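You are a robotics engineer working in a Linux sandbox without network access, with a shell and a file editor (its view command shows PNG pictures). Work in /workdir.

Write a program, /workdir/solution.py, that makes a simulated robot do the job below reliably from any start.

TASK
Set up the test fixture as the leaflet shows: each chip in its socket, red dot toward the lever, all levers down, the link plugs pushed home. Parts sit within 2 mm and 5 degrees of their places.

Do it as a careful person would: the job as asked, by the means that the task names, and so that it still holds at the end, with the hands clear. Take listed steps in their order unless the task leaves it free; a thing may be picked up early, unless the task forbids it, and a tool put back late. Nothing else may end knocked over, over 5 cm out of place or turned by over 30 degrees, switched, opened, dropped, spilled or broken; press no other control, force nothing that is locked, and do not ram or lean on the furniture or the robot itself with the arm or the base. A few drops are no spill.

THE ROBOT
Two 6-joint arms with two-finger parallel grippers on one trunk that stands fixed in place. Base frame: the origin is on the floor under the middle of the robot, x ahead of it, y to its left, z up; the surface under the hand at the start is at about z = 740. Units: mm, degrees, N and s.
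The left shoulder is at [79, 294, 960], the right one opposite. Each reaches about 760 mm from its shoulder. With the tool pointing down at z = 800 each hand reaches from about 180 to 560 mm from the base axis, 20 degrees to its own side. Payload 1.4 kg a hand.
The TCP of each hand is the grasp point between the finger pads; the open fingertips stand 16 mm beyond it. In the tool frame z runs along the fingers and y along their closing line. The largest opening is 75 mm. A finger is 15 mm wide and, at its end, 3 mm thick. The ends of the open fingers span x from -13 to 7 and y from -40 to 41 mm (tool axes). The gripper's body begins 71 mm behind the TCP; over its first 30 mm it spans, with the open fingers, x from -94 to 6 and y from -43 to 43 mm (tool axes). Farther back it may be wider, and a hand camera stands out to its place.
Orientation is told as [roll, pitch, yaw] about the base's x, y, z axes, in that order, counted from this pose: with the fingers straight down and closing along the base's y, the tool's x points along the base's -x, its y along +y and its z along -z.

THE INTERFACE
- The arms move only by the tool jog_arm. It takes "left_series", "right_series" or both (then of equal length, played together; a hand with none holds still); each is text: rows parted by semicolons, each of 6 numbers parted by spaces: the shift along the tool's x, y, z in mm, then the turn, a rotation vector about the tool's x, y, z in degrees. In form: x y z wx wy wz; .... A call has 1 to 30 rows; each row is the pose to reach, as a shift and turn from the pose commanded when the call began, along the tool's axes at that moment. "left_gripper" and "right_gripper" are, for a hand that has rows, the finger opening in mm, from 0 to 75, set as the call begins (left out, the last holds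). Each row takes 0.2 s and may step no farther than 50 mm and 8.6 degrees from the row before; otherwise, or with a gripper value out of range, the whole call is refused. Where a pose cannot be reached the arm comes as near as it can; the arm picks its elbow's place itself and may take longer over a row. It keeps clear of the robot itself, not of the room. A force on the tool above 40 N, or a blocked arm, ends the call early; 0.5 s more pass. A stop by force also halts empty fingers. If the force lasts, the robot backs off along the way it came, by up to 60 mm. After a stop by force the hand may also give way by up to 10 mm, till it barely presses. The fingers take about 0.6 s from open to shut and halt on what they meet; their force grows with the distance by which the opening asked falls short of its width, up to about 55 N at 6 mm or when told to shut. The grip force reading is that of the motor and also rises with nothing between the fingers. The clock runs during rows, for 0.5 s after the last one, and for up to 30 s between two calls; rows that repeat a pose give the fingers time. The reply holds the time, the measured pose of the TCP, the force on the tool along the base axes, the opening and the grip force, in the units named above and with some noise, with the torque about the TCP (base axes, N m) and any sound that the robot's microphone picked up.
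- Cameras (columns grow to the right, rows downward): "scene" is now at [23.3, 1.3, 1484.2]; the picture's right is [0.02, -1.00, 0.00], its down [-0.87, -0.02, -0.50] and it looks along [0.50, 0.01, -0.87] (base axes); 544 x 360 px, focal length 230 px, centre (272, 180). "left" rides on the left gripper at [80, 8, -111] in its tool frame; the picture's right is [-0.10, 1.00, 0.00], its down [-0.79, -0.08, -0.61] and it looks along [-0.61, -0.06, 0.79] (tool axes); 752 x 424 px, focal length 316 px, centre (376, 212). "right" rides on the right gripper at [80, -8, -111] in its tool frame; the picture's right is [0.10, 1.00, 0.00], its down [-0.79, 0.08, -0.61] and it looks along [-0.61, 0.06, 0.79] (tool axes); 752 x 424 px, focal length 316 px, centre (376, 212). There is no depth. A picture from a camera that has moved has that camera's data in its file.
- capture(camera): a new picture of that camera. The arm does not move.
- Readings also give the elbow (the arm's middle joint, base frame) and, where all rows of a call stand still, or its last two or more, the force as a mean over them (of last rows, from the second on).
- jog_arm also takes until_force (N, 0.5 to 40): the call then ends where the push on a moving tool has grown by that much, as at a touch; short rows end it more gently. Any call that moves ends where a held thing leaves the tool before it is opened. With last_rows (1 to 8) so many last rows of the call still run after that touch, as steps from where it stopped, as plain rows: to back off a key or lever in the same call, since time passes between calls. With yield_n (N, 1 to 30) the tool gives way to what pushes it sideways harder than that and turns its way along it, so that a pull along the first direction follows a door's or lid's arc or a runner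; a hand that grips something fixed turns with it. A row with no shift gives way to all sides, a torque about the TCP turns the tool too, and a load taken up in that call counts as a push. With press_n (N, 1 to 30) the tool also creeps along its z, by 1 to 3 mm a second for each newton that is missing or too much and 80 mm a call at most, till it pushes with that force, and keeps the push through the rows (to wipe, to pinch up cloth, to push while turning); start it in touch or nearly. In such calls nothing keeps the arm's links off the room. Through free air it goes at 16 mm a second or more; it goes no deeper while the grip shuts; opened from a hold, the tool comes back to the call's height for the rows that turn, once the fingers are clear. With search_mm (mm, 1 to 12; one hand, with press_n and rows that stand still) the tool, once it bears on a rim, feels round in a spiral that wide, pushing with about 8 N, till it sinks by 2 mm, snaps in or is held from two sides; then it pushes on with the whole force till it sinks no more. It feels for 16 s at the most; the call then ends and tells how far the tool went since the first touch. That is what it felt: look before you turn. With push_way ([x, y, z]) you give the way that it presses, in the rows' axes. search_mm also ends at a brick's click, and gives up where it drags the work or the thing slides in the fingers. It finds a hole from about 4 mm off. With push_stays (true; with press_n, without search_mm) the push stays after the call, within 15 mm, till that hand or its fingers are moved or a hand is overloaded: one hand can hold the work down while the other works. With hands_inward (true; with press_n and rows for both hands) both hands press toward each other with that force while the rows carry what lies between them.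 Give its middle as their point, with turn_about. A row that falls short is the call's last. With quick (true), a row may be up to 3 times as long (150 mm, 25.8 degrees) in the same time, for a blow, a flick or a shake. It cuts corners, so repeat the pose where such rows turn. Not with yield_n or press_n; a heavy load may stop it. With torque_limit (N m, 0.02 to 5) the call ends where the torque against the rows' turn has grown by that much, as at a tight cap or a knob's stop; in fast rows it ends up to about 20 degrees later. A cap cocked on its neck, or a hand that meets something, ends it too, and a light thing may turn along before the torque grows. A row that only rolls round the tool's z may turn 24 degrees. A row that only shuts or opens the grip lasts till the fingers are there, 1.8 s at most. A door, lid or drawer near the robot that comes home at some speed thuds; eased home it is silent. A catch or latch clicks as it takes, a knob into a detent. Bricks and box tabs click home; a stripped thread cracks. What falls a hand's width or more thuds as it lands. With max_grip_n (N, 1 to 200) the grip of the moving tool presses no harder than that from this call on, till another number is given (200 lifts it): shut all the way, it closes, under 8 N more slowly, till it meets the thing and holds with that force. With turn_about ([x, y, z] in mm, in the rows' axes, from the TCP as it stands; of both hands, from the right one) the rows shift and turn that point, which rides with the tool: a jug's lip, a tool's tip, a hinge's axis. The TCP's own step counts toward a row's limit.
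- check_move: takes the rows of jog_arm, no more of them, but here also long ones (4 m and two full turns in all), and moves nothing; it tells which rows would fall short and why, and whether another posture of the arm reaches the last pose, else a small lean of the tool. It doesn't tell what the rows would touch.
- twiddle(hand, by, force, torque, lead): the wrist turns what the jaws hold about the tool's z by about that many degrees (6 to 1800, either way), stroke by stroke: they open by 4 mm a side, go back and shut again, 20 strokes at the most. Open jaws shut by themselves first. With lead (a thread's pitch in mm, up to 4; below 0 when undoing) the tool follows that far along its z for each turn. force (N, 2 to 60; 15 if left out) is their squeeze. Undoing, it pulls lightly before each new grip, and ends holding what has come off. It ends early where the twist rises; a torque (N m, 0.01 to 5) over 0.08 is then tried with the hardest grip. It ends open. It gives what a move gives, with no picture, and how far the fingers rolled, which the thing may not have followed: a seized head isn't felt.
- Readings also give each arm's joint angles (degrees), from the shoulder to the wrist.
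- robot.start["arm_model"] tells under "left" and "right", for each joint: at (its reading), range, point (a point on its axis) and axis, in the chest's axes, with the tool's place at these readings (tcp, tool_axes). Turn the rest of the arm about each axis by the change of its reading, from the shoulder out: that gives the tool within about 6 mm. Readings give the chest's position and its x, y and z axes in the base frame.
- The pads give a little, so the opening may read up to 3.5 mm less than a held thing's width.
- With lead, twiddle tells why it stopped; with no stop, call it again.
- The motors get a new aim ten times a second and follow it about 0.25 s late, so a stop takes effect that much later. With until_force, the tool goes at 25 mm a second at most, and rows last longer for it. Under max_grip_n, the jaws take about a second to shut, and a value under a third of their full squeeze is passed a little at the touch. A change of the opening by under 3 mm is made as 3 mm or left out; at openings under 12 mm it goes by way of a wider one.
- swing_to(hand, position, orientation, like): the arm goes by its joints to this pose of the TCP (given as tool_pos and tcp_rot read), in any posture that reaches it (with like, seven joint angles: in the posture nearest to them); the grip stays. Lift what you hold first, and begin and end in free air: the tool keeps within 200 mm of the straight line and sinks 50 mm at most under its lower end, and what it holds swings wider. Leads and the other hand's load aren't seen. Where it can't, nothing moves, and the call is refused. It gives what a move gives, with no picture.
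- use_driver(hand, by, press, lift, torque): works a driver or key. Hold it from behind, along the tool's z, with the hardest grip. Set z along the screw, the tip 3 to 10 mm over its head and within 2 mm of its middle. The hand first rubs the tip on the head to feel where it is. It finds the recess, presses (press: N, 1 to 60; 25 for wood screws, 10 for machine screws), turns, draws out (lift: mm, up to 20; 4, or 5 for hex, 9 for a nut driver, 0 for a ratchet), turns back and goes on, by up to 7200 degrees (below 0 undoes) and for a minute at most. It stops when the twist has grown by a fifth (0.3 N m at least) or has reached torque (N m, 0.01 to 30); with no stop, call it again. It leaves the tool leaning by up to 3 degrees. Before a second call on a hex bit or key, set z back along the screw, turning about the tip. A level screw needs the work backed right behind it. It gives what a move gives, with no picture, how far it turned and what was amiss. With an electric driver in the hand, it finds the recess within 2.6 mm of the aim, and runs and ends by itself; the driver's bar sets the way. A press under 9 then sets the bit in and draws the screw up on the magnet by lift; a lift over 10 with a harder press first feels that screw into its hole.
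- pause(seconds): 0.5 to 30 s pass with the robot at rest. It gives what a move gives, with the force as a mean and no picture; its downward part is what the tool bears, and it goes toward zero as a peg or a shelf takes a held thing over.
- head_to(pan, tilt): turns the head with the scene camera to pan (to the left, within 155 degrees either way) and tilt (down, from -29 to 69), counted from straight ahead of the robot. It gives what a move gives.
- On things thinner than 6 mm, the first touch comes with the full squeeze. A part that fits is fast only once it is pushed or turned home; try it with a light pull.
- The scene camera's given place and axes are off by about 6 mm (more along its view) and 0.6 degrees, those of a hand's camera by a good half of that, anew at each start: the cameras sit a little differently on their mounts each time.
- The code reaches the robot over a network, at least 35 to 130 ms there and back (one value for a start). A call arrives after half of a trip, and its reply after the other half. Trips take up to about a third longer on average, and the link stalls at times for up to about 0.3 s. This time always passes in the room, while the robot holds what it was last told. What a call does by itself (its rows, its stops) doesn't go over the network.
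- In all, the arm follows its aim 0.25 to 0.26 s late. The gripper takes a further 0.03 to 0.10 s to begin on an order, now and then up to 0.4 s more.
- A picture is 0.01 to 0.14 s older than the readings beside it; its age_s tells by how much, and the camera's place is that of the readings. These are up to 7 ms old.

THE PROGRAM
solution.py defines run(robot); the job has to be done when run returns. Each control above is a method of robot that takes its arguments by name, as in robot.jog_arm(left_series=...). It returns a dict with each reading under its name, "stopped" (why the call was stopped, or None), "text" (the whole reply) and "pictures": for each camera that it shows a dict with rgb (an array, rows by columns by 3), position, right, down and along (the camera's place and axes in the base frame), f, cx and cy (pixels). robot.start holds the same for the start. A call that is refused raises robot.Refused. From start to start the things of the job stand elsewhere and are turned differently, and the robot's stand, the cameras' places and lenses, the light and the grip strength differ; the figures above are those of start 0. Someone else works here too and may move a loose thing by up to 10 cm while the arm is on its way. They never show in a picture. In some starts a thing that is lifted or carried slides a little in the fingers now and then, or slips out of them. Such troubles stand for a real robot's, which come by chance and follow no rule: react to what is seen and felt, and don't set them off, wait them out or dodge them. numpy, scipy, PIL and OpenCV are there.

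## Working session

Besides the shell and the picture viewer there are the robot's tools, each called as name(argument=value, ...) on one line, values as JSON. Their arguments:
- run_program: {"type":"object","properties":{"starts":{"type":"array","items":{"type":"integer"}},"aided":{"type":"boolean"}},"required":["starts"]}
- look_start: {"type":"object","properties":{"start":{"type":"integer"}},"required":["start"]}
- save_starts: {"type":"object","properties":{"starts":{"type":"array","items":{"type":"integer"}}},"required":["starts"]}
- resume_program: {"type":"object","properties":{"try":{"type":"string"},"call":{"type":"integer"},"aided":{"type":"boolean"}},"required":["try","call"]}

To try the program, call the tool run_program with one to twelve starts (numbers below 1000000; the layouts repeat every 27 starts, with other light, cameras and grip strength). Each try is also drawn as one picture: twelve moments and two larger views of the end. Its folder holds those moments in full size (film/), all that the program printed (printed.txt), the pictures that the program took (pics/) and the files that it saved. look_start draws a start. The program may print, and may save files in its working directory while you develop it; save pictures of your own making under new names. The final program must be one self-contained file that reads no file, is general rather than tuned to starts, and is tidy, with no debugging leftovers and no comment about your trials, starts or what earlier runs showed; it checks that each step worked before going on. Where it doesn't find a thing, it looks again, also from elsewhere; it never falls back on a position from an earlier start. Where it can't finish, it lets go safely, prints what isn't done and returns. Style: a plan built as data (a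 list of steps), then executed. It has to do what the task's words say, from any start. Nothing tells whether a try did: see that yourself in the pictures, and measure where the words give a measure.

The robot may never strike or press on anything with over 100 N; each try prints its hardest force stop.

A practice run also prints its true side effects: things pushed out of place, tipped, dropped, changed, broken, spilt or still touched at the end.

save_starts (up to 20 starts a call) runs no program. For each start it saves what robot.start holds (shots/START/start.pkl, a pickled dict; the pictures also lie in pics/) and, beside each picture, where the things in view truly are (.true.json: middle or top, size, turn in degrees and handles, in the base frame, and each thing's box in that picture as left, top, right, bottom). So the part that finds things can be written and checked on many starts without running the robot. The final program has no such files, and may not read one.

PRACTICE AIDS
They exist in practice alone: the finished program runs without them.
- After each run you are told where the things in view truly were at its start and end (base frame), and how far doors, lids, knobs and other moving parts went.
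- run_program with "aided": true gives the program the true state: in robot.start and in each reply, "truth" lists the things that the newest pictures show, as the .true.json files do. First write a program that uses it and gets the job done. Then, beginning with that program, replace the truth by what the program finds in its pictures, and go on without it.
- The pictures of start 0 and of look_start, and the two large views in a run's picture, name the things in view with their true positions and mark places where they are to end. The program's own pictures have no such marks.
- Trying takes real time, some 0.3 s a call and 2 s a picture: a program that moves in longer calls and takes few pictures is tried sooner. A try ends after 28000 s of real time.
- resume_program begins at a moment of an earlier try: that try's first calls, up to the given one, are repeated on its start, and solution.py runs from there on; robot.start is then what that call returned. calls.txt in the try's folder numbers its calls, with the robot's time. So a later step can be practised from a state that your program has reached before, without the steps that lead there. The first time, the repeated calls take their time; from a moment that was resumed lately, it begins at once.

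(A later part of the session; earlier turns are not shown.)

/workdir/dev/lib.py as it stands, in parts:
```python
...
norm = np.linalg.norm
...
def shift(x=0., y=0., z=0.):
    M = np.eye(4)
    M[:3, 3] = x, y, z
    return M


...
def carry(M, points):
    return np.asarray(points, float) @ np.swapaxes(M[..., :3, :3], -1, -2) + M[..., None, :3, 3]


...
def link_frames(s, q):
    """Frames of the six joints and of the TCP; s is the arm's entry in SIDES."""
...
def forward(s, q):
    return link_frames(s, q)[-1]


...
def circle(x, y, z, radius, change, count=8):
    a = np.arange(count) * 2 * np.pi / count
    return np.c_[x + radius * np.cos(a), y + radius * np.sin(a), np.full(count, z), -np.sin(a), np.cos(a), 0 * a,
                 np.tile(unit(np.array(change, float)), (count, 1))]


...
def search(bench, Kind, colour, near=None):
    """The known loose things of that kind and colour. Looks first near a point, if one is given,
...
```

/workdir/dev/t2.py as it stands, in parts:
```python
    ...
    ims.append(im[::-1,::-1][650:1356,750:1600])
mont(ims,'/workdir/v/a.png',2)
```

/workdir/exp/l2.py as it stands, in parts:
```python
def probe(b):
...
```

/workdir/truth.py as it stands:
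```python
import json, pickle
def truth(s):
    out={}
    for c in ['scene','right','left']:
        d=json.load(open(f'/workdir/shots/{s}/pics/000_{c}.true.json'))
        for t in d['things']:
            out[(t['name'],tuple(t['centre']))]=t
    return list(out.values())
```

```bash
cd /workdir && cat dev/rec.py dev/o.sh dev/feas.py && cat runs/024_start55/printed.txt | head -20 && python3 -c "
import pickle,collections,re
p=pickle.load(open('runs/024_start79/probe.pkl','rb'))
print(len(p))
c=collections.Counter(re.sub(r'[-0-9.]+','#',t)[:260] for q,t in p)
for k,v in c.most_common(20): print(v,k)
"
```

```text
import pickle, time, traceback
np.set_printoptions(precision=2, suppress=True, linewidth=200)
OUT = open('out.txt', 'w')
LOG = []
def note(*a):
    print('[%d]' % Recorder.calls, *[round(float(x), 2) if isinstance(x, (float, np.floating)) else x for x in a], file=OUT, flush=True)
def keep(*a):
    LOG.append((Recorder.calls,) + a)
class Recorder:
    calls = 0
    def __init__(s, robot):
        s.robot = robot; s.start = robot.start; s.Refused = robot.Refused; s.truth = None
    def __getattr__(s, name):
        def call(**kw):
            if Recorder.calls > 1150: raise RuntimeError('too many calls')
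            t0 = time.time(); d = getattr(s.robot, name)(**kw); Recorder.calls += 1; d['wall'] = time.time() - t0
            if d.get('truth'): s.truth = d['truth']
            keep('call', name, kw, {k: v for k, v in d.items() if k != 'pictures'})
            return d
        return call
def recorded(main):
    def run(robot):
        try:
            main(Recorder(robot))
        except Exception:
            print(traceback.format_exc()[-300:]); note(traceback.format_exc())
        finally:
            pickle.dump(LOG, open('log.pkl', 'wb'))
    return run
import cProfile, pstats, io
_recorded = recorded
def recorded(main):
    inner = _recorded(main)
    def run(robot):
        prof = cProfile.Profile(time.process_time); prof.runcall(inner, robot)
        text = io.StringIO(); pstats.Stats(prof, stream=text).sort_stats('cumtime').print_stats('solution', 32)
        open('profile.txt', 'w').write(text.getvalue())
    return run

def true_lever(b, k):
    for t in b.robot.truth or []:
        if t['name'] == 'socket %s lever' % 'one two three four five six'.split()[k]:
            return [v for key, v in t.items() if key in ('angle', 'turned_to', 'value', 'at', 'now')] or t
#!/bin/bash
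# o.sh RUN a b [exclude-regex]
awk -F'[][]' -v a=$2 -v b=$3 '$2>=a && $2<=b' /workdir/runs/$1/out.txt | grep -v "${4:-sight\|settled}" | sed 's/  */ /g; s/\[ /[/g' | cut -c1-150
import sys, pickle; sys.path.insert(0,'/workdir/dev'); sys.path.insert(0,'/workdir')
from lib import *
from layout import fixture_of
from truth import truth
class R: pass
def mock(s, placed=()):
    r=R(); r.start=pickle.load(open(f'/workdir/shots/{s}/start.pkl','rb'))
    b=Bench(r); b.fixture=fixture_of(s); b.levers_down=set(range(6))
    for a in b.arms: a.q=PARKED.copy(); a.hub=b.fixture
    P=carry(inv(b.fixture),b.ground.places)
    b.ground.bare=(P[...,0]>-225)&(P[...,0]<330)&(abs(P[...,1])<620)&~((abs(P[...,0])<WALL_X)&(abs(P[...,1])<WALL_Y))
    T=truth(s); h=[t for t in T if 'holder' in t['name']]
    H=level(*h[0]['centre'],h[0]['yaw']) if h else b.fixture@level(-20,-283,0,-90)
    Q=carry(inv(H),b.ground.places); b.ground.bare&=~((abs(Q[...,0])<30)&(abs(Q[...,1])<85))
    Q=P-[-55,290,0]; b.ground.bare&=~((abs(Q[...,0])<90)&(abs(Q[...,1])<90))
    for k in range(6):
        c=Chip('white',seat_of(b,k)); c.home=k; b.things.append(c)
    for t in T:
        if 'link' in t['name']:
            X=level(*t['centre'][:2],746.5,t['yaw'])@shift(0,-8,0)@spin(2,-90)
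            b.things.append(Plug(t['name'].split()[0],X@LYING))
    return b
ST={'red':0,'yellow':2,'blue':3,'white':5}
if __name__=='__main__':
  for s in map(int,sys.argv[1:]) if sys.argv[1:] else range(27):
    b=mock(s); line=f'{s:2d} '
    for c,k in ST.items():
        p=b.loose(Plug,c)
        if not p: line+=f'{c[0]} ? | '; continue
        p=p[0]; out=[]
        for others in (0,1):
            keep_=list(b.things)
            if others:
                b.things=[t for t in b.things if t.home is not None or t is p]
                for c2,k2 in ST.items():
                    if c2!=c: q=Plug(c2,jack_of(b,k2)); q.home=k2; b.things.append(q)
            ro=Routes(b,p,jack_of(b,k)); cost,arm,g=ro.choose(); out.append((cost,arm,g)); b.things=keep_
        (c0,a0,g0),(c1,a1,g1)=out
        line+=f'{c[0]} {c0:5.1f} {a0.side[0] if a0 else "-"}{g0 if g0 is not None else "":>3} /{c1:5.1f} | '
    w=[]
    for k in ST.values():
        g=Plug.grasps[Plug.final][0]; J=jack_of(b,k)
        for arm in b.arms:
            if np.isfinite(strain(arm,J@g)):
                arm.q=arm.joints_for(raised(J,36)@g); wa=b.other(arm); pt=raised(J,12)[:3,3]
                w.append('%s%.0f:%.1f'%(arm.side[0],strain(arm,J@g),b.vantage(wa,pt,240,28,wa.bearing(pt)-heading(b.fixture)-65*wa.s,arm)[0])); arm.q=PARKED.copy()
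    print(line,' '.join(w),flush=True)
420
191 every row is in reach
66 left hand would fall short: row # (row #: the arm would meet the robot's body; short by # mm and # degrees; no clear posture reaches the last pose from here)
55 left hand would fall short: row #, # (row #: the arm would meet the robot's body; short by # mm and # degrees; no clear posture reaches the last pose from here)
34 left hand would fall short: row # (row #: the arm would meet the robot's body; short by # mm and # degrees; no clear posture reaches the last pose from here; it does with the tool turned by [#, #, #] degrees about the base axes)
10 left hand would fall short: row #, #, # (row #: the arm would meet the other arm; short by # mm and # degrees; no clear posture reaches the last pose from here; it does with the tool turned by [#, #, #] degrees about the base axes)
8 left hand would fall short: row #, #, #, # (row #: the arm would meet the other arm; short by # mm and # degrees; no clear posture reaches the last pose from here)
7 left hand would fall short: row #, #, #, #, # (row #: the arm would meet the other arm; short by # mm and # degrees; no clear posture reaches the last pose from here; it does with the tool turned by [#, #, #] degrees about the base axes)
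7 left hand would fall short: row #, # (row #: the arm would meet the other arm; short by # mm and # degrees; no clear posture reaches the last pose from here)
7 left hand would fall short: row #, #, # (row #: the arm would meet the other arm; short by # mm and # degrees; no clear posture reaches the last pose from here)
6 left hand would fall short: row #, #, #, #, # (row #: the arm would meet the other arm; short by # mm and # degrees; no clear posture reaches the last pose from here)
5 left hand would fall short: row #, #, # (row #: the arm would meet the other arm; short by # mm and # degrees; another posture of the arm reaches the last pose)
5 left hand would fall short: row #, #, #, # (row #: the arm would meet the other arm; short by # mm and # degrees; no clear posture reaches the last pose from here; it does with the tool turned by [#, #, #] degrees about the base axes)
5 left hand would fall short: row # (row #: the arm would meet the other arm; short by # mm and # degrees; no clear posture reaches the last pose from here)
5 left hand would fall short: row #, #, #, # (row #: the arm would meet the other arm; short by # mm and # degrees; another posture of the arm reaches the last pose)
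3 left hand would fall short: row # (row #: the arm would meet the other arm; short by # mm and # degrees; no clear posture reaches the last pose from here; it does with the tool turned by [#, #, #] degrees about the base axes)
1 left hand would fall short: row #, # (row #: the arm would meet the other arm; short by # mm and # degrees; another posture of the arm reaches the last pose)
1 left hand would fall short: row #, #, #, #, # (row #: the arm would meet the other arm; short by # mm and # degrees; another posture of the arm reaches the last pose)
1 left hand would fall short: row #, #, #, #, # (row #: joint # at its end (# is at the shoulder); short by # mm and # degrees; no clear posture reaches the last pose from here; it does with the tool turned by [#, #, #] degrees about the base axes)
1 left hand would fall short: row #, #, #, #, # (row #: joint # at its end (# is at the shoulder); short by # mm and # degrees; no clear posture reaches the last pose from here)
1 left hand would fall short: row #, #, #, #, # (row #: joint # at its end (# is at the shoulder); short by # mm and # degrees; another posture of the arm reaches the last pose)
```

```bash
cd /workdir
cat > /tmp/pr.py <<'E'
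import sys,pickle,re; sys.path.insert(0,'/workdir/dev')
from lib import *
import matplotlib; matplotlib.use('Agg'); import matplotlib.pyplot as plt
p=pickle.load(open('/workdir/runs/024_start79/probe.pkl','rb'))
q0=np.array([-30., -5, 100, 70, 90, 0]); Q=[];Y=[]
for q,t in p:
    mid = np.r_[q[0], q0[1:4], q[4:]]
    path = np.vstack([np.linspace(q0, mid, 4)[1:], np.linspace(mid, q, 5)[1:]])
    if 'every row' in t: Q+=list(path[-4:]); Y+=[0]*4
    elif "robot's body" in t:
        r=int(re.search(r'\(row (\d+):',t).group(1))-1
        Q+=list(path[3:r+1]); Y+=[0]*(r-3)+[1]
Q=np.array(Q);Y=np.array(Y); np.savez('/tmp/pr.npz',Q=Q,Y=Y)
print(len(Y),Y.sum())
Q0=Q.copy(); Q0[:,0]=0
F=link_frames(-1.,Q0); mount=shift(80,8,-111)
fig,ax=plt.subplots(2,3,figsize=(16,10))
cam=(F[-1]@mount)[:,:3,3]-[60,300,960]
for a,(P,n) in zip(ax.flat,[(cam,'cam'),(F[-1][:,:3,3]-[60,300,960],'tcp'),(F[4][:,:3,3]-[60,300,960],'wrist')]):
    a.scatter(P[:,0],P[:,2],c=Y,cmap='coolwarm',s=9); a.set_title(n); a.axis('equal')
ax[1,0].scatter(Q[:,2],Q[:,3],c=Y,cmap='coolwarm',s=9)
ax[1,1].scatter(Q[:,0],np.hypot(cam[:,0],cam[:,1]),c=Y,cmap='coolwarm',s=9)
F=link_frames(-1.,Q); cam=(F[-1]@mount)[:,:3,3]
ax[1,2].scatter(cam[:,0],cam[:,1],c=Y,cmap='coolwarm',s=9); ax[1,2].axis('equal')
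plt.tight_layout(); plt.savefig('/workdir/v/a.png',dpi=70)
E
python3 /tmp/pr.py
```

```text
Traceback (most recent call last):
  File "/tmp/pr.py", line 3, in <module>
    import matplotlib; matplotlib.use('Agg'); import matplotlib.pyplot as plt
    ^^^^^^^^^^^^^^^^^
ModuleNotFoundError: No module named 'matplotlib'
```

View /workdir/v/a.png

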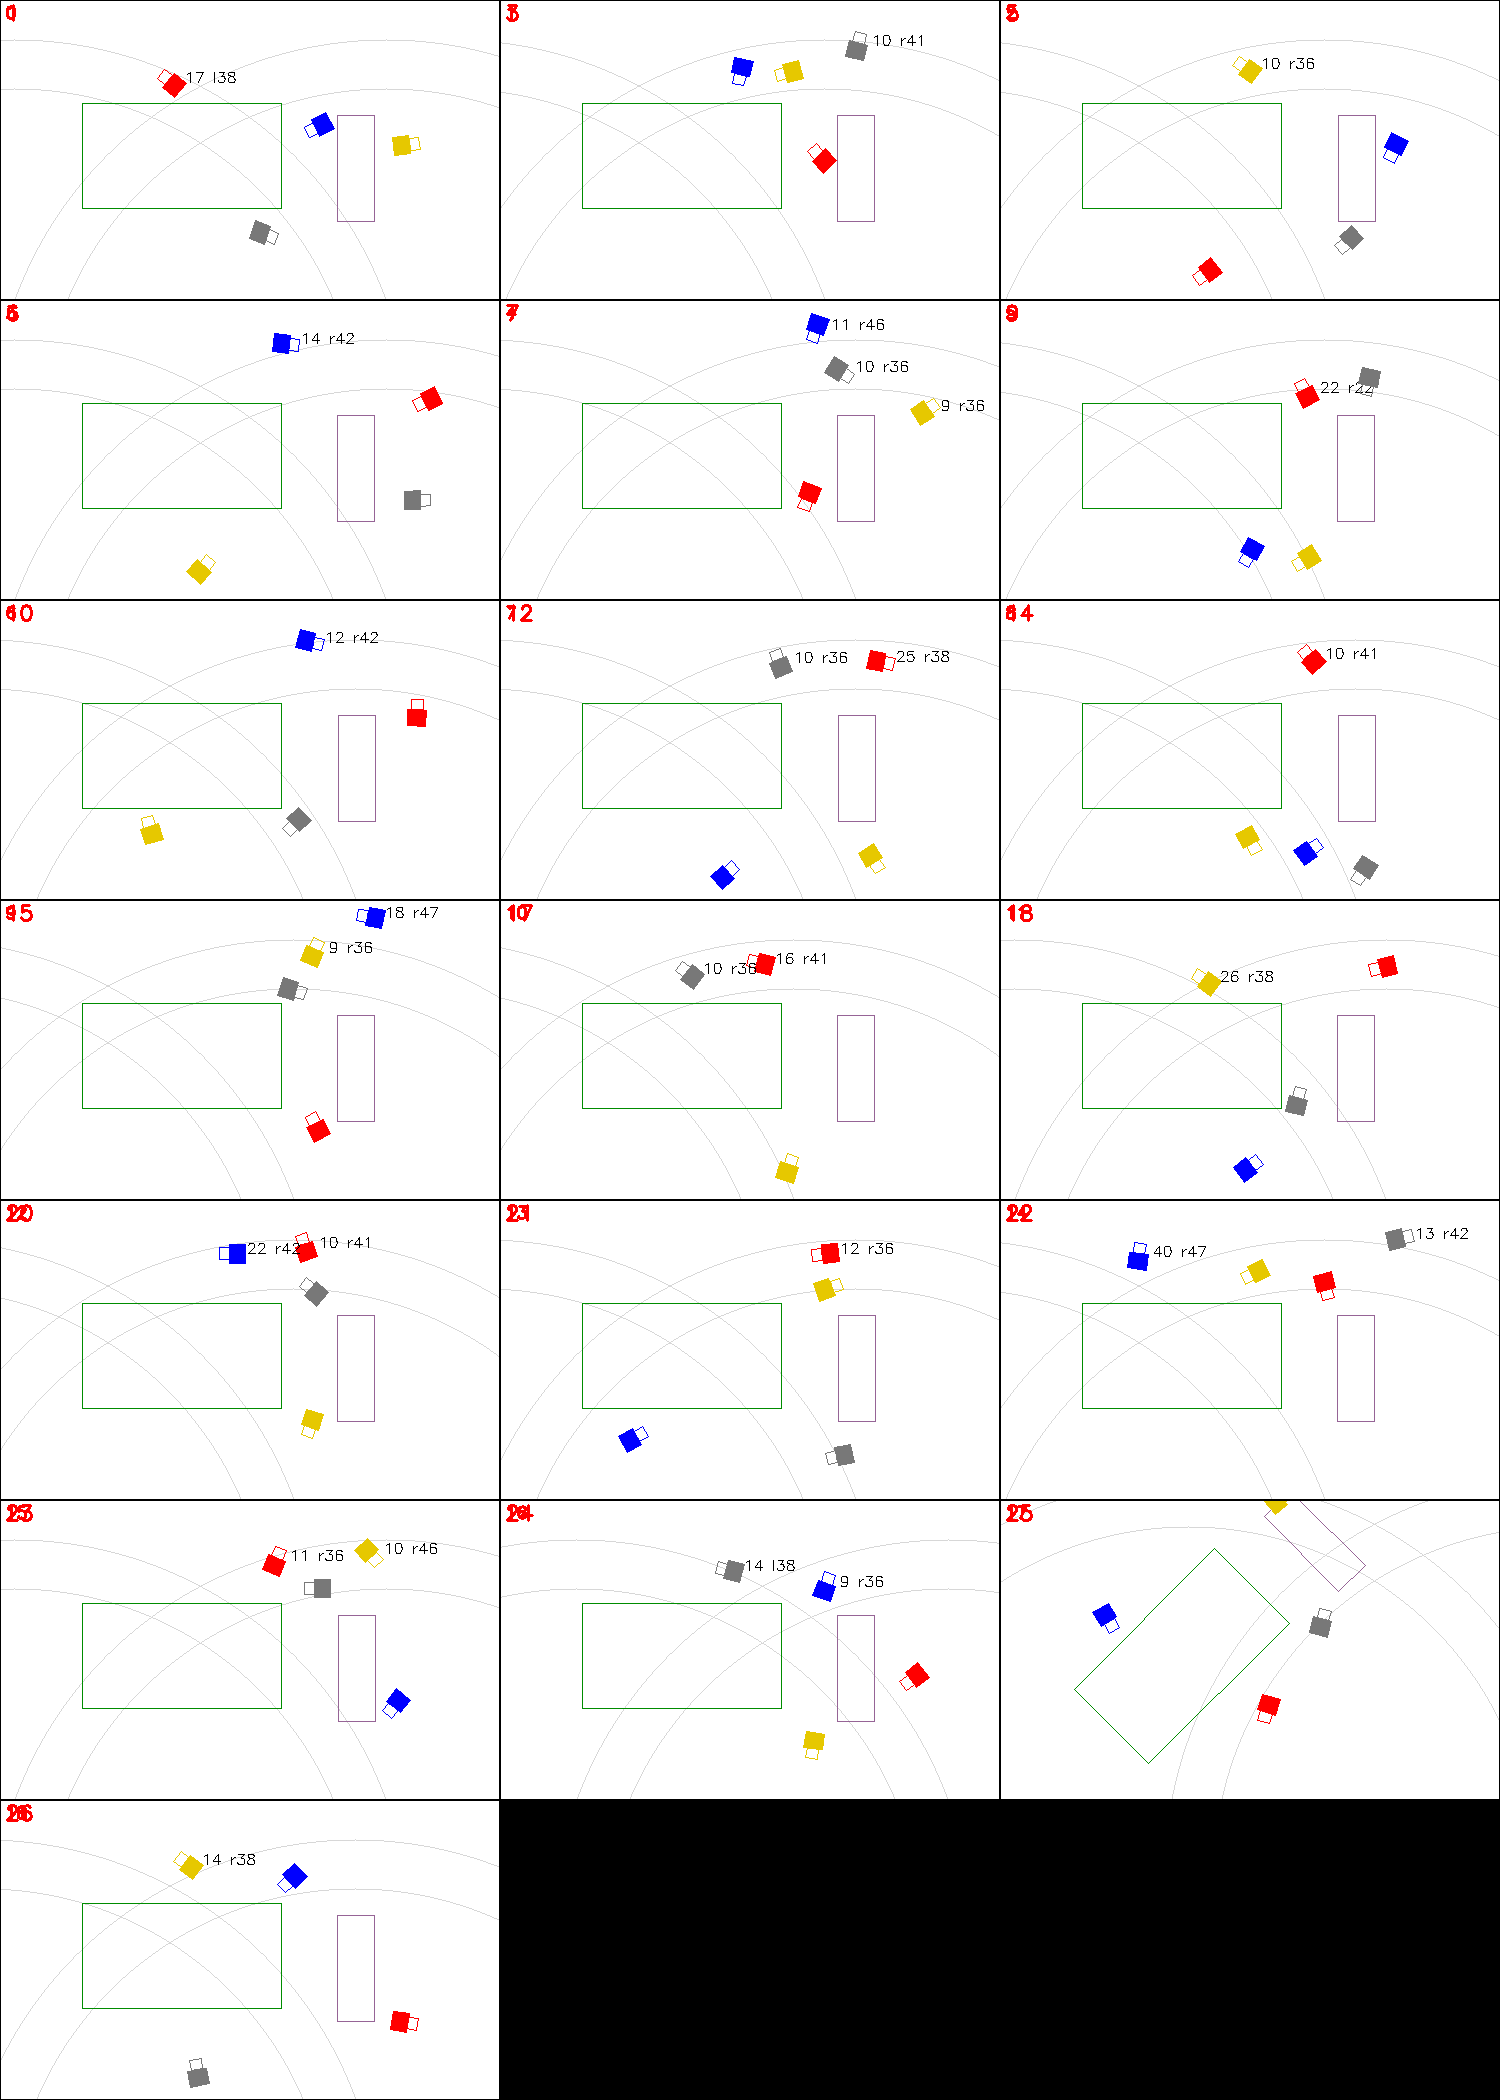

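```bash
cd /workdir && cat > dev/plot.py <<'E'
import numpy as np, cv2
def scatter(x,y,c,title,size=480):
    im=np.full((size,size,3),255,np.uint8); lo=np.array([x.min(),y.min()]); hi=np.array([x.max(),y.max()])
    P=(np.c_[x,y]-lo)/(hi-lo+1e-9)*(size-60)+[45,25]
    for (u,v),k in zip(P,c): cv2.circle(im,(int(u),size-int(v)),2,[(220,120,0),(0,0,255),(0,170,0),(0,0,0)][int(k)],-1)
    for t in np.linspace(0,1,5):
        cv2.putText(im,'%.0f'%(lo[0]+t*(hi[0]-lo[0])),(int(35+t*(size-60)),size-5),0,.4,(0,0,0))
        cv2.putText(im,'%.0f'%(lo[1]+t*(hi[1]-lo[1])),(2,size-int(25+t*(size-60))),0,.4,(0,0,0))
    cv2.putText(im,title,(60,15),0,.5,(0,0,0)); return im
def sheet(ims,n=3,out='/workdir/v/a.png'):
    ims=list(ims)
    while len(ims)%n: ims.append(ims[0]*0)
    cv2.imwrite(out,np.vstack([np.hstack(ims[i:i+n]) for i in range(0,len(ims),n)]))
E
cat > /tmp/pr.py <<'E'
import sys,pickle,re; sys.path.insert(0,'/workdir/dev')
from lib import *
from plot import *
p=pickle.load(open('/workdir/runs/024_start79/probe.pkl','rb'))
q0=np.array([-30., -5, 100, 70, 90, 0]); Q=[];Y=[]
for q,t in p:
    mid = np.r_[q[0], q0[1:4], q[4:]]
    path = np.vstack([np.linspace(q0, mid, 4)[1:], np.linspace(mid, q, 5)[1:]])
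    if 'every row' in t: Q+=list(path[-4:]); Y+=[0]*4
    elif "robot's body" in t:
        r=int(re.search(r'\(row (\d+):',t).group(1))-1
        Q+=list(path[3:r+1]); Y+=[0]*(r-3)+[1]
Q=np.array(Q);Y=np.array(Y); np.savez('/tmp/pr.npz',Q=Q,Y=Y)
print(len(Y),Y.sum())
Q0=Q.copy(); Q0[:,0]=0
F=link_frames(-1.,Q0); mount=shift(80,8,-111)
cam=(F[-1]@mount)[:,:3,3]-[60,300,960]
ims=[scatter(P[:,0],P[:,2],Y,n) for P,n in [(cam,'cam'),(F[-1][:,:3,3]-[60,300,960],'tcp'),(F[4][:,:3,3]-[60,300,960],'wrist')]]
ims+=[scatter(Q[:,2],Q[:,3],Y,'J4 J5'),scatter(Q[:,0],np.hypot(cam[:,0],cam[:,1]),Y,'J1 camr')]
F=link_frames(-1.,Q); cam=(F[-1]@mount)[:,:3,3]
ims+=[scatter(cam[:,0],cam[:,1],Y,'cam xy')]
sheet(ims)
E
python3 /tmp/pr.py
```

```text
1332 156
```

View /workdir/v/a.png

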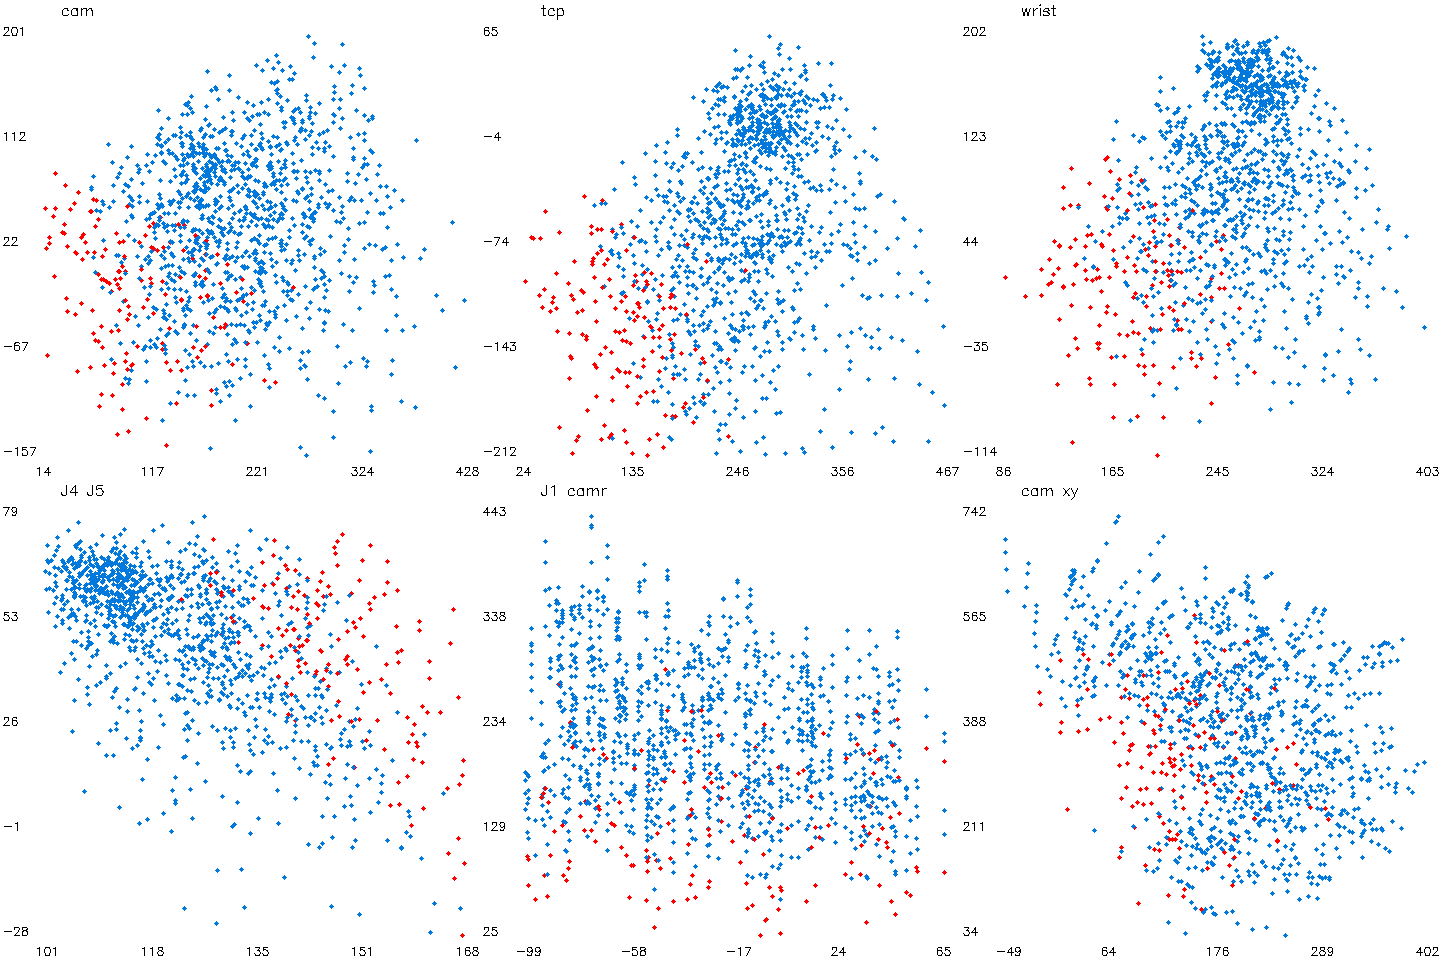

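```bash
cd /workdir && cat > /tmp/pr2.py <<'E'
import sys; sys.path.insert(0,'/workdir/dev')
from lib import *
from plot import *
d=np.load('/tmp/pr.npz'); Q,Y=d['Q'],d['Y']
G=forward(-1.,Q)
sets={'cam':[(80,8,-120)],'body':[(-44,0,-100)],'rear':[(-94,0,-62)],'tcp':[(0,0,0)],'mid':[(-44,0,-60)],'wrist':[(-44,0,-166)],
 'all':[(80,8,-120),(-94,40,-62),(-94,-40,-62),(0,0,15),(-94,40,-125),(-94,-40,-125),(7,40,-62),(7,-40,-62)]}
ims=[]
for n,p in sets.items():
    P=carry(G,p); r=np.hypot(P[...,0]-60,P[...,1]-300); k=r.argmin(1); r=r.min(1); z=P[np.arange(len(P)),k,2]
    best=min((( (r<t)!=Y).sum(),t) for t in range(40,260,2)); print(n,best,r[Y==1].max(),r[Y==0].min())
    if n in('body','mid','all'): ims.append(scatter(r,z,Y,n)); ims.append(scatter(r,Q[:,0],Y,n+' J1'))
sheet(ims,2)
for q in ([-56.6,4,146.8,5.9,98,15],[-35.4,-4.5,156,9.6,107,35]):
    P=carry(forward(-1.,np.array(q)),sets['all']); print(np.hypot(P[:,0]-60,P[:,1]-300).round(),P[:,2].round())
E
python3 /tmp/pr2.py
```

```text
cam (np.int64(124), 84) 287.3617033169895 60.88199590757291
body (np.int64(94), 188) 250.35006243252474 137.88261571739244
rear (np.int64(117), 178) 296.5967628866524 108.33936358648619
tcp (np.int64(92), 160) 271.94090844961534 98.07795591743188
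mid (np.int64(91), 174) 265.71170445750965 135.86915768499637
wrist (np.int64(100), 170) 274.4089028404672 141.3410282926198
all (np.int64(95), 100) 197.34317772922083 60.88199590757291
[148. 319. 336. 273. 293. 312. 228. 250.] [877. 898. 896. 788. 955. 953. 856. 854.]
[123. 253. 287. 219. 228. 267. 167. 215.] [872. 895. 892. 784. 952. 949. 852. 849.]
```

View /workdir/v/a.png

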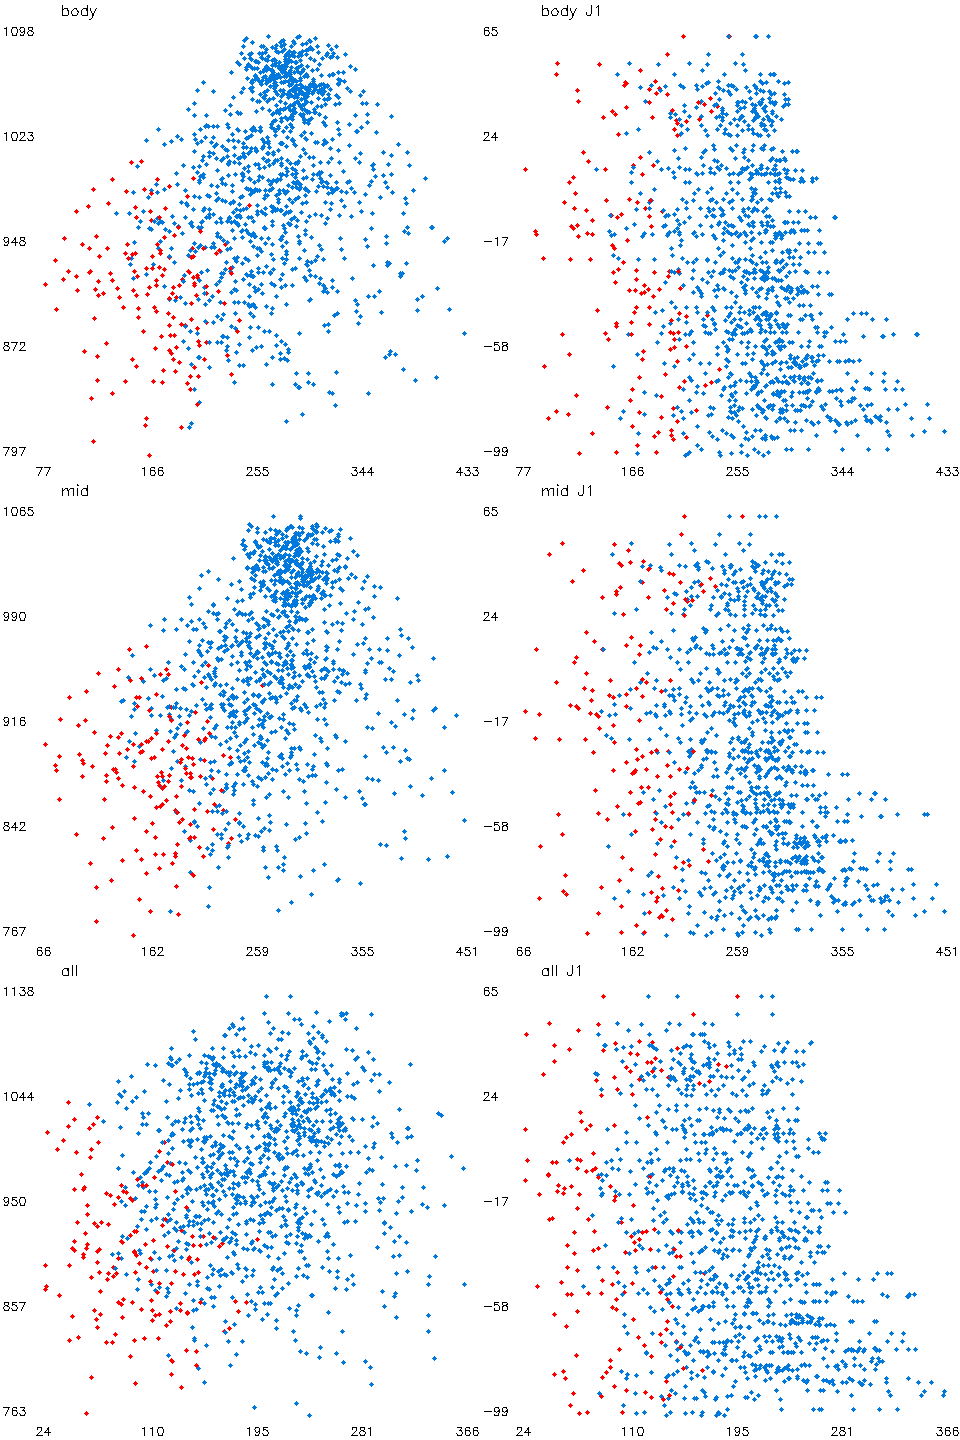

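```bash
cd /workdir && cat > /tmp/pr3.py <<'E'
import sys; sys.path.insert(0,'/workdir/dev')
from lib import *
from plot import *
from scipy.optimize import differential_evolution
d=np.load('/tmp/pr.npz'); Q,Y=d['Q'],d['Y']
G=forward(-1.,Q)
pts=np.array([(80,8,-120),(-44,0,-100),(0,0,0),(-94,0,-62),(-44,0,-166)])
P=carry(G,pts)
def dist(p):
    e=np.maximum(np.stack([P[...,0]-p[0],P[...,1]-p[1],P[...,2]-p[2],p[3]-P[...,2],p[4]-P[...,1]],-1),0)
    return (norm(e,axis=-1)-p[5:]).min(1)
def f(p):
    s=dist(p)*(1-2*Y); return np.log1p(np.exp(np.clip(-s/4,-30,30))).sum()
r=differential_evolution(f,[(0,200),(250,480),(800,1000),(600,950),(-100,300)]+[(0,160)]*5,seed=0,maxiter=250,popsize=12,tol=1e-4)
s=dist(r.x); print(r.x.round(),r.fun,((s<0)!=Y).sum(),s[Y==1].max(),s[Y==0].min())
ims=[]
for k in (0,1,2):
    m=P[:,k,2]<990
    ims.append(scatter(P[m,k,0],P[m,k,1],Y[m],'xy %d'%k))
ims.append(scatter(s,Q[:,0],Y,'s'))
sheet(ims,2)
E
python3 /tmp/pr3.py
```

```text
[118. 392. 816. 863.  74.  53. 133.  88.  26. 101.] 111.76588208817444 39 25.144910960609508 -19.273048746560377
```

View /workdir/v/a.png

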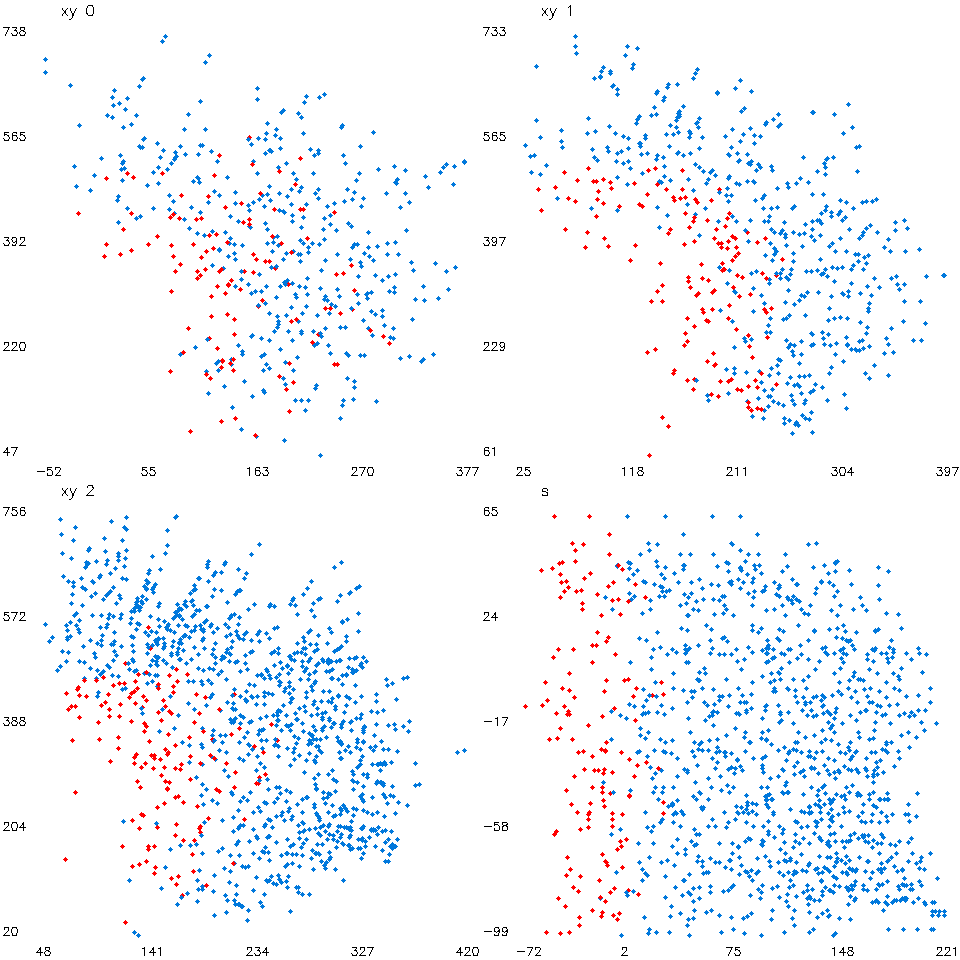

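```bash
cd /workdir && cat > /tmp/pr3.py <<'E'
import sys; sys.path.insert(0,'/workdir/dev')
from lib import *
from plot import *
from scipy.optimize import differential_evolution
d=np.load('/tmp/pr.npz'); Q,Y=d['Q'],d['Y']
Q=np.vstack([Q,[-56.6,4,146.8,5.9,98,15],[-35.4,-4.5,156,9.6,107,35]]); Y=np.r_[Y,1,1]
G=forward(-1.,Q)
pts=np.array([(90,8,-125),(0,0,15),(0,40,10),(0,-40,10)]+[(x,y,z) for x in(-94,6) for y in (-44,44) for z in (-60,-130)]+[(-44,0,-200)])
P=carry(G,pts)
def dist(p):
    d=np.stack([P[...,0]-p[0],P[...,1]-p[1],P[...,2]-p[2],p[3]-P[...,2]],-1)
    return (norm(np.maximum(d,0),axis=-1)+np.minimum(d.max(-1),0)).min(1)-p[4]
def f(p):
    s=dist(p)*(1-2*Y); return np.log1p(np.exp(np.clip(-s/3,-30,30))).sum()
r=differential_evolution(f,[(0,220),(250,480),(800,1000),(600,950),(0,120)],seed=0,maxiter=120,popsize=12,tol=1e-4)
s=dist(r.x); print(r.x.round(),r.fun,((s<0)!=Y).sum(),s[Y==1].max(),s[Y==0].min(),s[-2:])
for i in np.argsort(-s*(2*Y-1))[:14]: 
    p=r.x; d=np.stack([P[i,:,0]-p[0],P[i,:,1]-p[1],P[i,:,2]-p[2],p[3]-P[i,:,2]],-1); k=(norm(np.maximum(d,0),axis=-1)+np.minimum(d.max(-1),0)).argmin()
    print(Y[i],s[i].round(),Q[i].round(),pts[k],P[i,k].round())
E
python3 /tmp/pr3.py
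```

```text
[175. 445. 873. 759.   0.] 126.41038315265232 36 27.247489609310623 -10.123725360628782 [ 4.65 -4.94]
1 27.0 [-51. -23. 144.  40. 102.  18.] [ 0  0 15] [166. 472. 873.]
1 26.0 [-34. -11. 144.  39.  83.  -1.] [ 0 40 10] [201. 418. 839.]
1 26.0 [ -0. -24. 143.  54.  80.  -5.] [  0 -40  10] [197. 235. 888.]
1 23.0 [ -5. -18. 138.  73. 106.  21.] [  0 -40  10] [157. 305. 896.]
1 23.0 [-83. -19. 148.  73.  71.  34.] [ 0  0 15] [146. 330. 896.]
1 18.0 [ -5. -21. 139.  67.  66. -15.] [ 0 40 10] [176. 285. 891.]
1 13.0 [-47. -18. 144.  57.  56. -22.] [ 0 40 10] [189. 358. 866.]
1 11.0 [-91. -29. 145.  65.  85.  30.] [ 0  0 15] [ 96. 394. 884.]
1 10.0 [-37. -15. 160.  17.  90.  70.] [-94  44 -60] [163. 455. 872.]
0 -10.0 [-39.   6. 167. -21.  84.  91.] [ -94   44 -130] [147. 429. 863.]
1 10.0 [ 46. -16. 140.  66.  86.  -7.] [ 0  0 15] [123. 224. 883.]
0 -9.0 [ 54. -12. 146.  55. 112. -32.] [  0 -40  10] [159. 260. 864.]
0 -9.0 [-60.  -9. 140.  61.  86.  51.] [ 0  0 15] [162. 380. 864.]
1 9.0 [-32. -30. 160.  24.  98.   3.] [ 0 40 10] [181. 452. 841.]
```

```bash
cd /workdir && cat > /tmp/pr4.py <<'E'
import sys; sys.path.insert(0,'/workdir/dev')
from lib import *
from scipy.optimize import minimize
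d=np.load('/tmp/pr.npz'); Q,Y=d['Q'],d['Y']
Q=np.vstack([Q,[-56.6,4,146.8,5.9,98,15],[-35.4,-4.5,156,9.6,107,35]]); Y=np.r_[Y,1,1]
G=forward(-1.,Q)
def dist(p):
    S=p[4:].reshape(-1,3); P=carry(G,np.c_[S[:,0],0*S[:,0],S[:,1]])
    d=np.stack([P[...,0]-p[0],P[...,1]-p[1],P[...,2]-p[2],p[3]-P[...,2]],-1)
    return (norm(np.maximum(d,0),axis=-1)+np.minimum(d.max(-1),0)-S[:,2]).min(1)
def f(p):
    s=dist(p)*(1-2*Y); return np.log1p(np.exp(np.clip(-s/2.5,-30,200))).sum()
rng=np.random.default_rng(0)
for n in (1,2,3,4):
  best=None
  for t in range(8):
    S=np.array([(-20,-60,110),(80,-115,60),(0,0,60),(-44,-150,90)][:n])+rng.normal(0,15,(n,3))
    r=minimize(f,np.r_[np.array([120,390,850,780])+rng.normal(0,20,4),S.ravel()],method='L-BFGS-B',options=dict(eps=.05,maxiter=300))
    if best is None or r.fun<best.fun: best=r
  r=best; s=dist(r.x); print(r.x.round(),round(r.fun),((s<0)!=Y).sum(),s[Y==1].max().round(),s[Y==0].min().round(),s[-2:].round())
E
python3 /tmp/pr4.py
```

```text
[101. 379. 856. 836. -15. -74. 126.] 203 41 37.0 -19.0 [37. -0.]
[ 114.  389.  855.  820.  -16.  -61.  108.   71. -171.   69.] 187 40 37.0 -19.0 [17.  4.]
[ 117.  398.  860.  818.  -24.  -79.  108.   65. -171.   68.   49.   51.   11.] 143 39 29.0 -20.0 [16.  1.]
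[  95.  379.  689. 1038.  -30.  -85.  283.  220. -177.  243.   20.  -14.  261.  -58. -154.   73.] 95 43 9.0 -9.0 [5. 1.]
```

```bash
cd /workdir && cat > /tmp/pr4.py <<'E'
import sys; sys.path.insert(0,'/workdir/dev')
from lib import *
from scipy.optimize import minimize
d=np.load('/tmp/pr.npz'); Q,Y=d['Q'],d['Y']
Q=np.vstack([Q,[-56.6,4,146.8,5.9,98,15],[-35.4,-4.5,156,9.6,107,35]]); Y=np.r_[Y,1,1]
G=forward(-1.,Q)
def dist(p,full=False):
    S=p[6:].reshape(-1,3); P=carry(G,np.c_[S[:,0],0*S[:,0],S[:,1]])
    d=np.stack([P[...,0]-p[0],P[...,1]-p[1],P[...,2]-p[2],p[3]-P[...,2]],-1)
    e=np.stack([np.hypot(P[...,0]-60,P[...,1]-300)-p[4],P[...,2]-p[5],p[3]-P[...,2]],-1)
    D=np.stack([norm(np.maximum(d,0),axis=-1)+np.minimum(d.max(-1),0)-S[:,2] for d in (d,e)],-1)
    return D if full else D.min((1,2))
def f(p):
    s=dist(p)*(1-2*Y); return np.log1p(np.exp(np.clip(-s/2.5,-30,200))).sum()+1e-3*((p[8]-80)**2)
rng=np.random.default_rng(0)
for n in (2,3,4):
  best=None
  for t in range(10):
    S=np.array([(-30,-70,90),(80,-115,50),(0,0,50),(-44,-150,70)][:n])+rng.normal(0,12,(n,3))
    r=minimize(f,np.r_[np.array([130,400,860,800,50,980])+rng.normal(0,20,6),S.ravel()],method='L-BFGS-B',options=dict(eps=.05,maxiter=300))
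    if best is None or r.fun<best.fun: best=r
  r=best; s=dist(r.x); print(r.x.round(),round(r.fun),((s<0)!=Y).sum(),s[Y==1].max().round(),s[Y==0].min().round(),s[-2:].round())
D=dist(r.x,True)
for i in np.argsort(-s*(2*Y-1))[:14]: print(Y[i],s[i].round(),Q[i].round(),np.unravel_index(D[i].argmin(),D[i].shape),carry(G[i],[(80,8,-111),(0,0,0)]).round().ravel())
E
python3 /tmp/pr4.py; python3 - <<'E'
import pickle,re,numpy as np
p=pickle.load(open('/workdir/runs/024_start79/probe.pkl','rb'))
print([t for q,t in p if 'body' in t][:4])
E
```

```text
[ 140.  419.  842.  808.   44. 1006.  -23.  -48.   83.   74. -129.   45.] 100 30 25.0 -26.0 [7. 3.]
[ 159.  437.  834.  842.   54.  999.  -35.  -71.   76.   70. -118.   40.   -9.    8.   37.] 60 19 14.0 -19.0 [ 7. -0.]
[ 161.  436.  839.  831.   56. 1004.  -35.  -74.   74.   70. -121.   37.  -10.    4.   35.  -27. -144.   67.] 61 23 14.0 -19.0 [ 6. -0.]
0 -19.0 [ -43.   14.  138.   56.  115. -110.] (np.int64(0), np.int64(0)) [161. 569. 936. 105. 491. 838.]
1 14.0 [ -32.  -21.  156.   41.   69. -101.] (np.int64(0), np.int64(0)) [170. 477. 913. 213. 373. 834.]
1 13.0 [ 33.   3. 145.  45. 110. -69.] (np.int64(0), np.int64(0)) [264. 323. 972. 238. 299. 840.]
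0 -10.0 [-13.  -5. 148.  57. 117. -96.] (np.int64(2), np.int64(0)) [215. 474. 992. 159. 439. 871.]
0 -9.0 [-74.  -4. 152.  36.  57. 103.] (np.int64(0), np.int64(0)) [242. 458. 994. 231. 440. 858.]
1 6.0 [-57.   4. 147.   6.  98.  15.] (np.int64(1), np.int64(0)) [157. 417. 869. 197. 529. 801.]
1 6.0 [-77.  -5. 138.  69.  79. -57.] (np.int64(2), np.int64(0)) [-11. 425. 985.  78. 403. 884.]
1 6.0 [-51. -23. 144.  40. 102.  18.] (np.int64(1), np.int64(1)) [129. 357. 960. 165. 466. 887.]
1 4.0 [-37. -15. 160.  17.  90.  70.] (np.int64(0), np.int64(0)) [237. 291. 912. 248. 390. 818.]
0 -4.0 [ 34.   4. 152.  22. 101.  17.] (np.int64(0), np.int64(0)) [115. 240. 886. 205. 223. 784.]
1 4.0 [-81.  12. 128.  65. 100.  90.] (np.int64(2), np.int64(0)) [202. 491. 935.  99. 473. 846.]
0 -2.0 [-22.  -4. 138.  65.  78. -76.] (np.int64(2), np.int64(0)) [155. 455. 957. 176. 354. 867.]
1 2.0 [-28.  -4. 140.  56. 114. -32.] (np.int64(2), np.int64(0)) [ 103.  423. 1016.  135.  439.  883.]
0 -2.0 [-63.   5. 140.  52.  69.  81.] (np.int64(0), np.int64(0)) [261. 404. 986. 224. 402. 854.]
["left hand would fall short: row 6, 7 (row 6: the arm would meet the robot's body; short by 41.0 mm and 4.0 degrees; no clear posture reaches the last pose from here)", "left hand would fall short: row 7 (row 7: the arm would meet the robot's body; short by 61.0 mm and 9.0 degrees; no clear posture reaches the last pose from here; it does with the tool turned by [-12.0, 9.0, -3.0] degrees about the base axes)", "left hand would fall short: row 7 (row 7: the arm would meet the robot's body; short by 30.0 mm and 1.0 degrees; no clear posture reaches the last pose from here)", "left hand would fall short: row 6, 7 (row 6: the arm would meet the robot's body; short by 8.0 mm and 1.0 degrees; no clear posture reaches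 the last pose from here)"]
```

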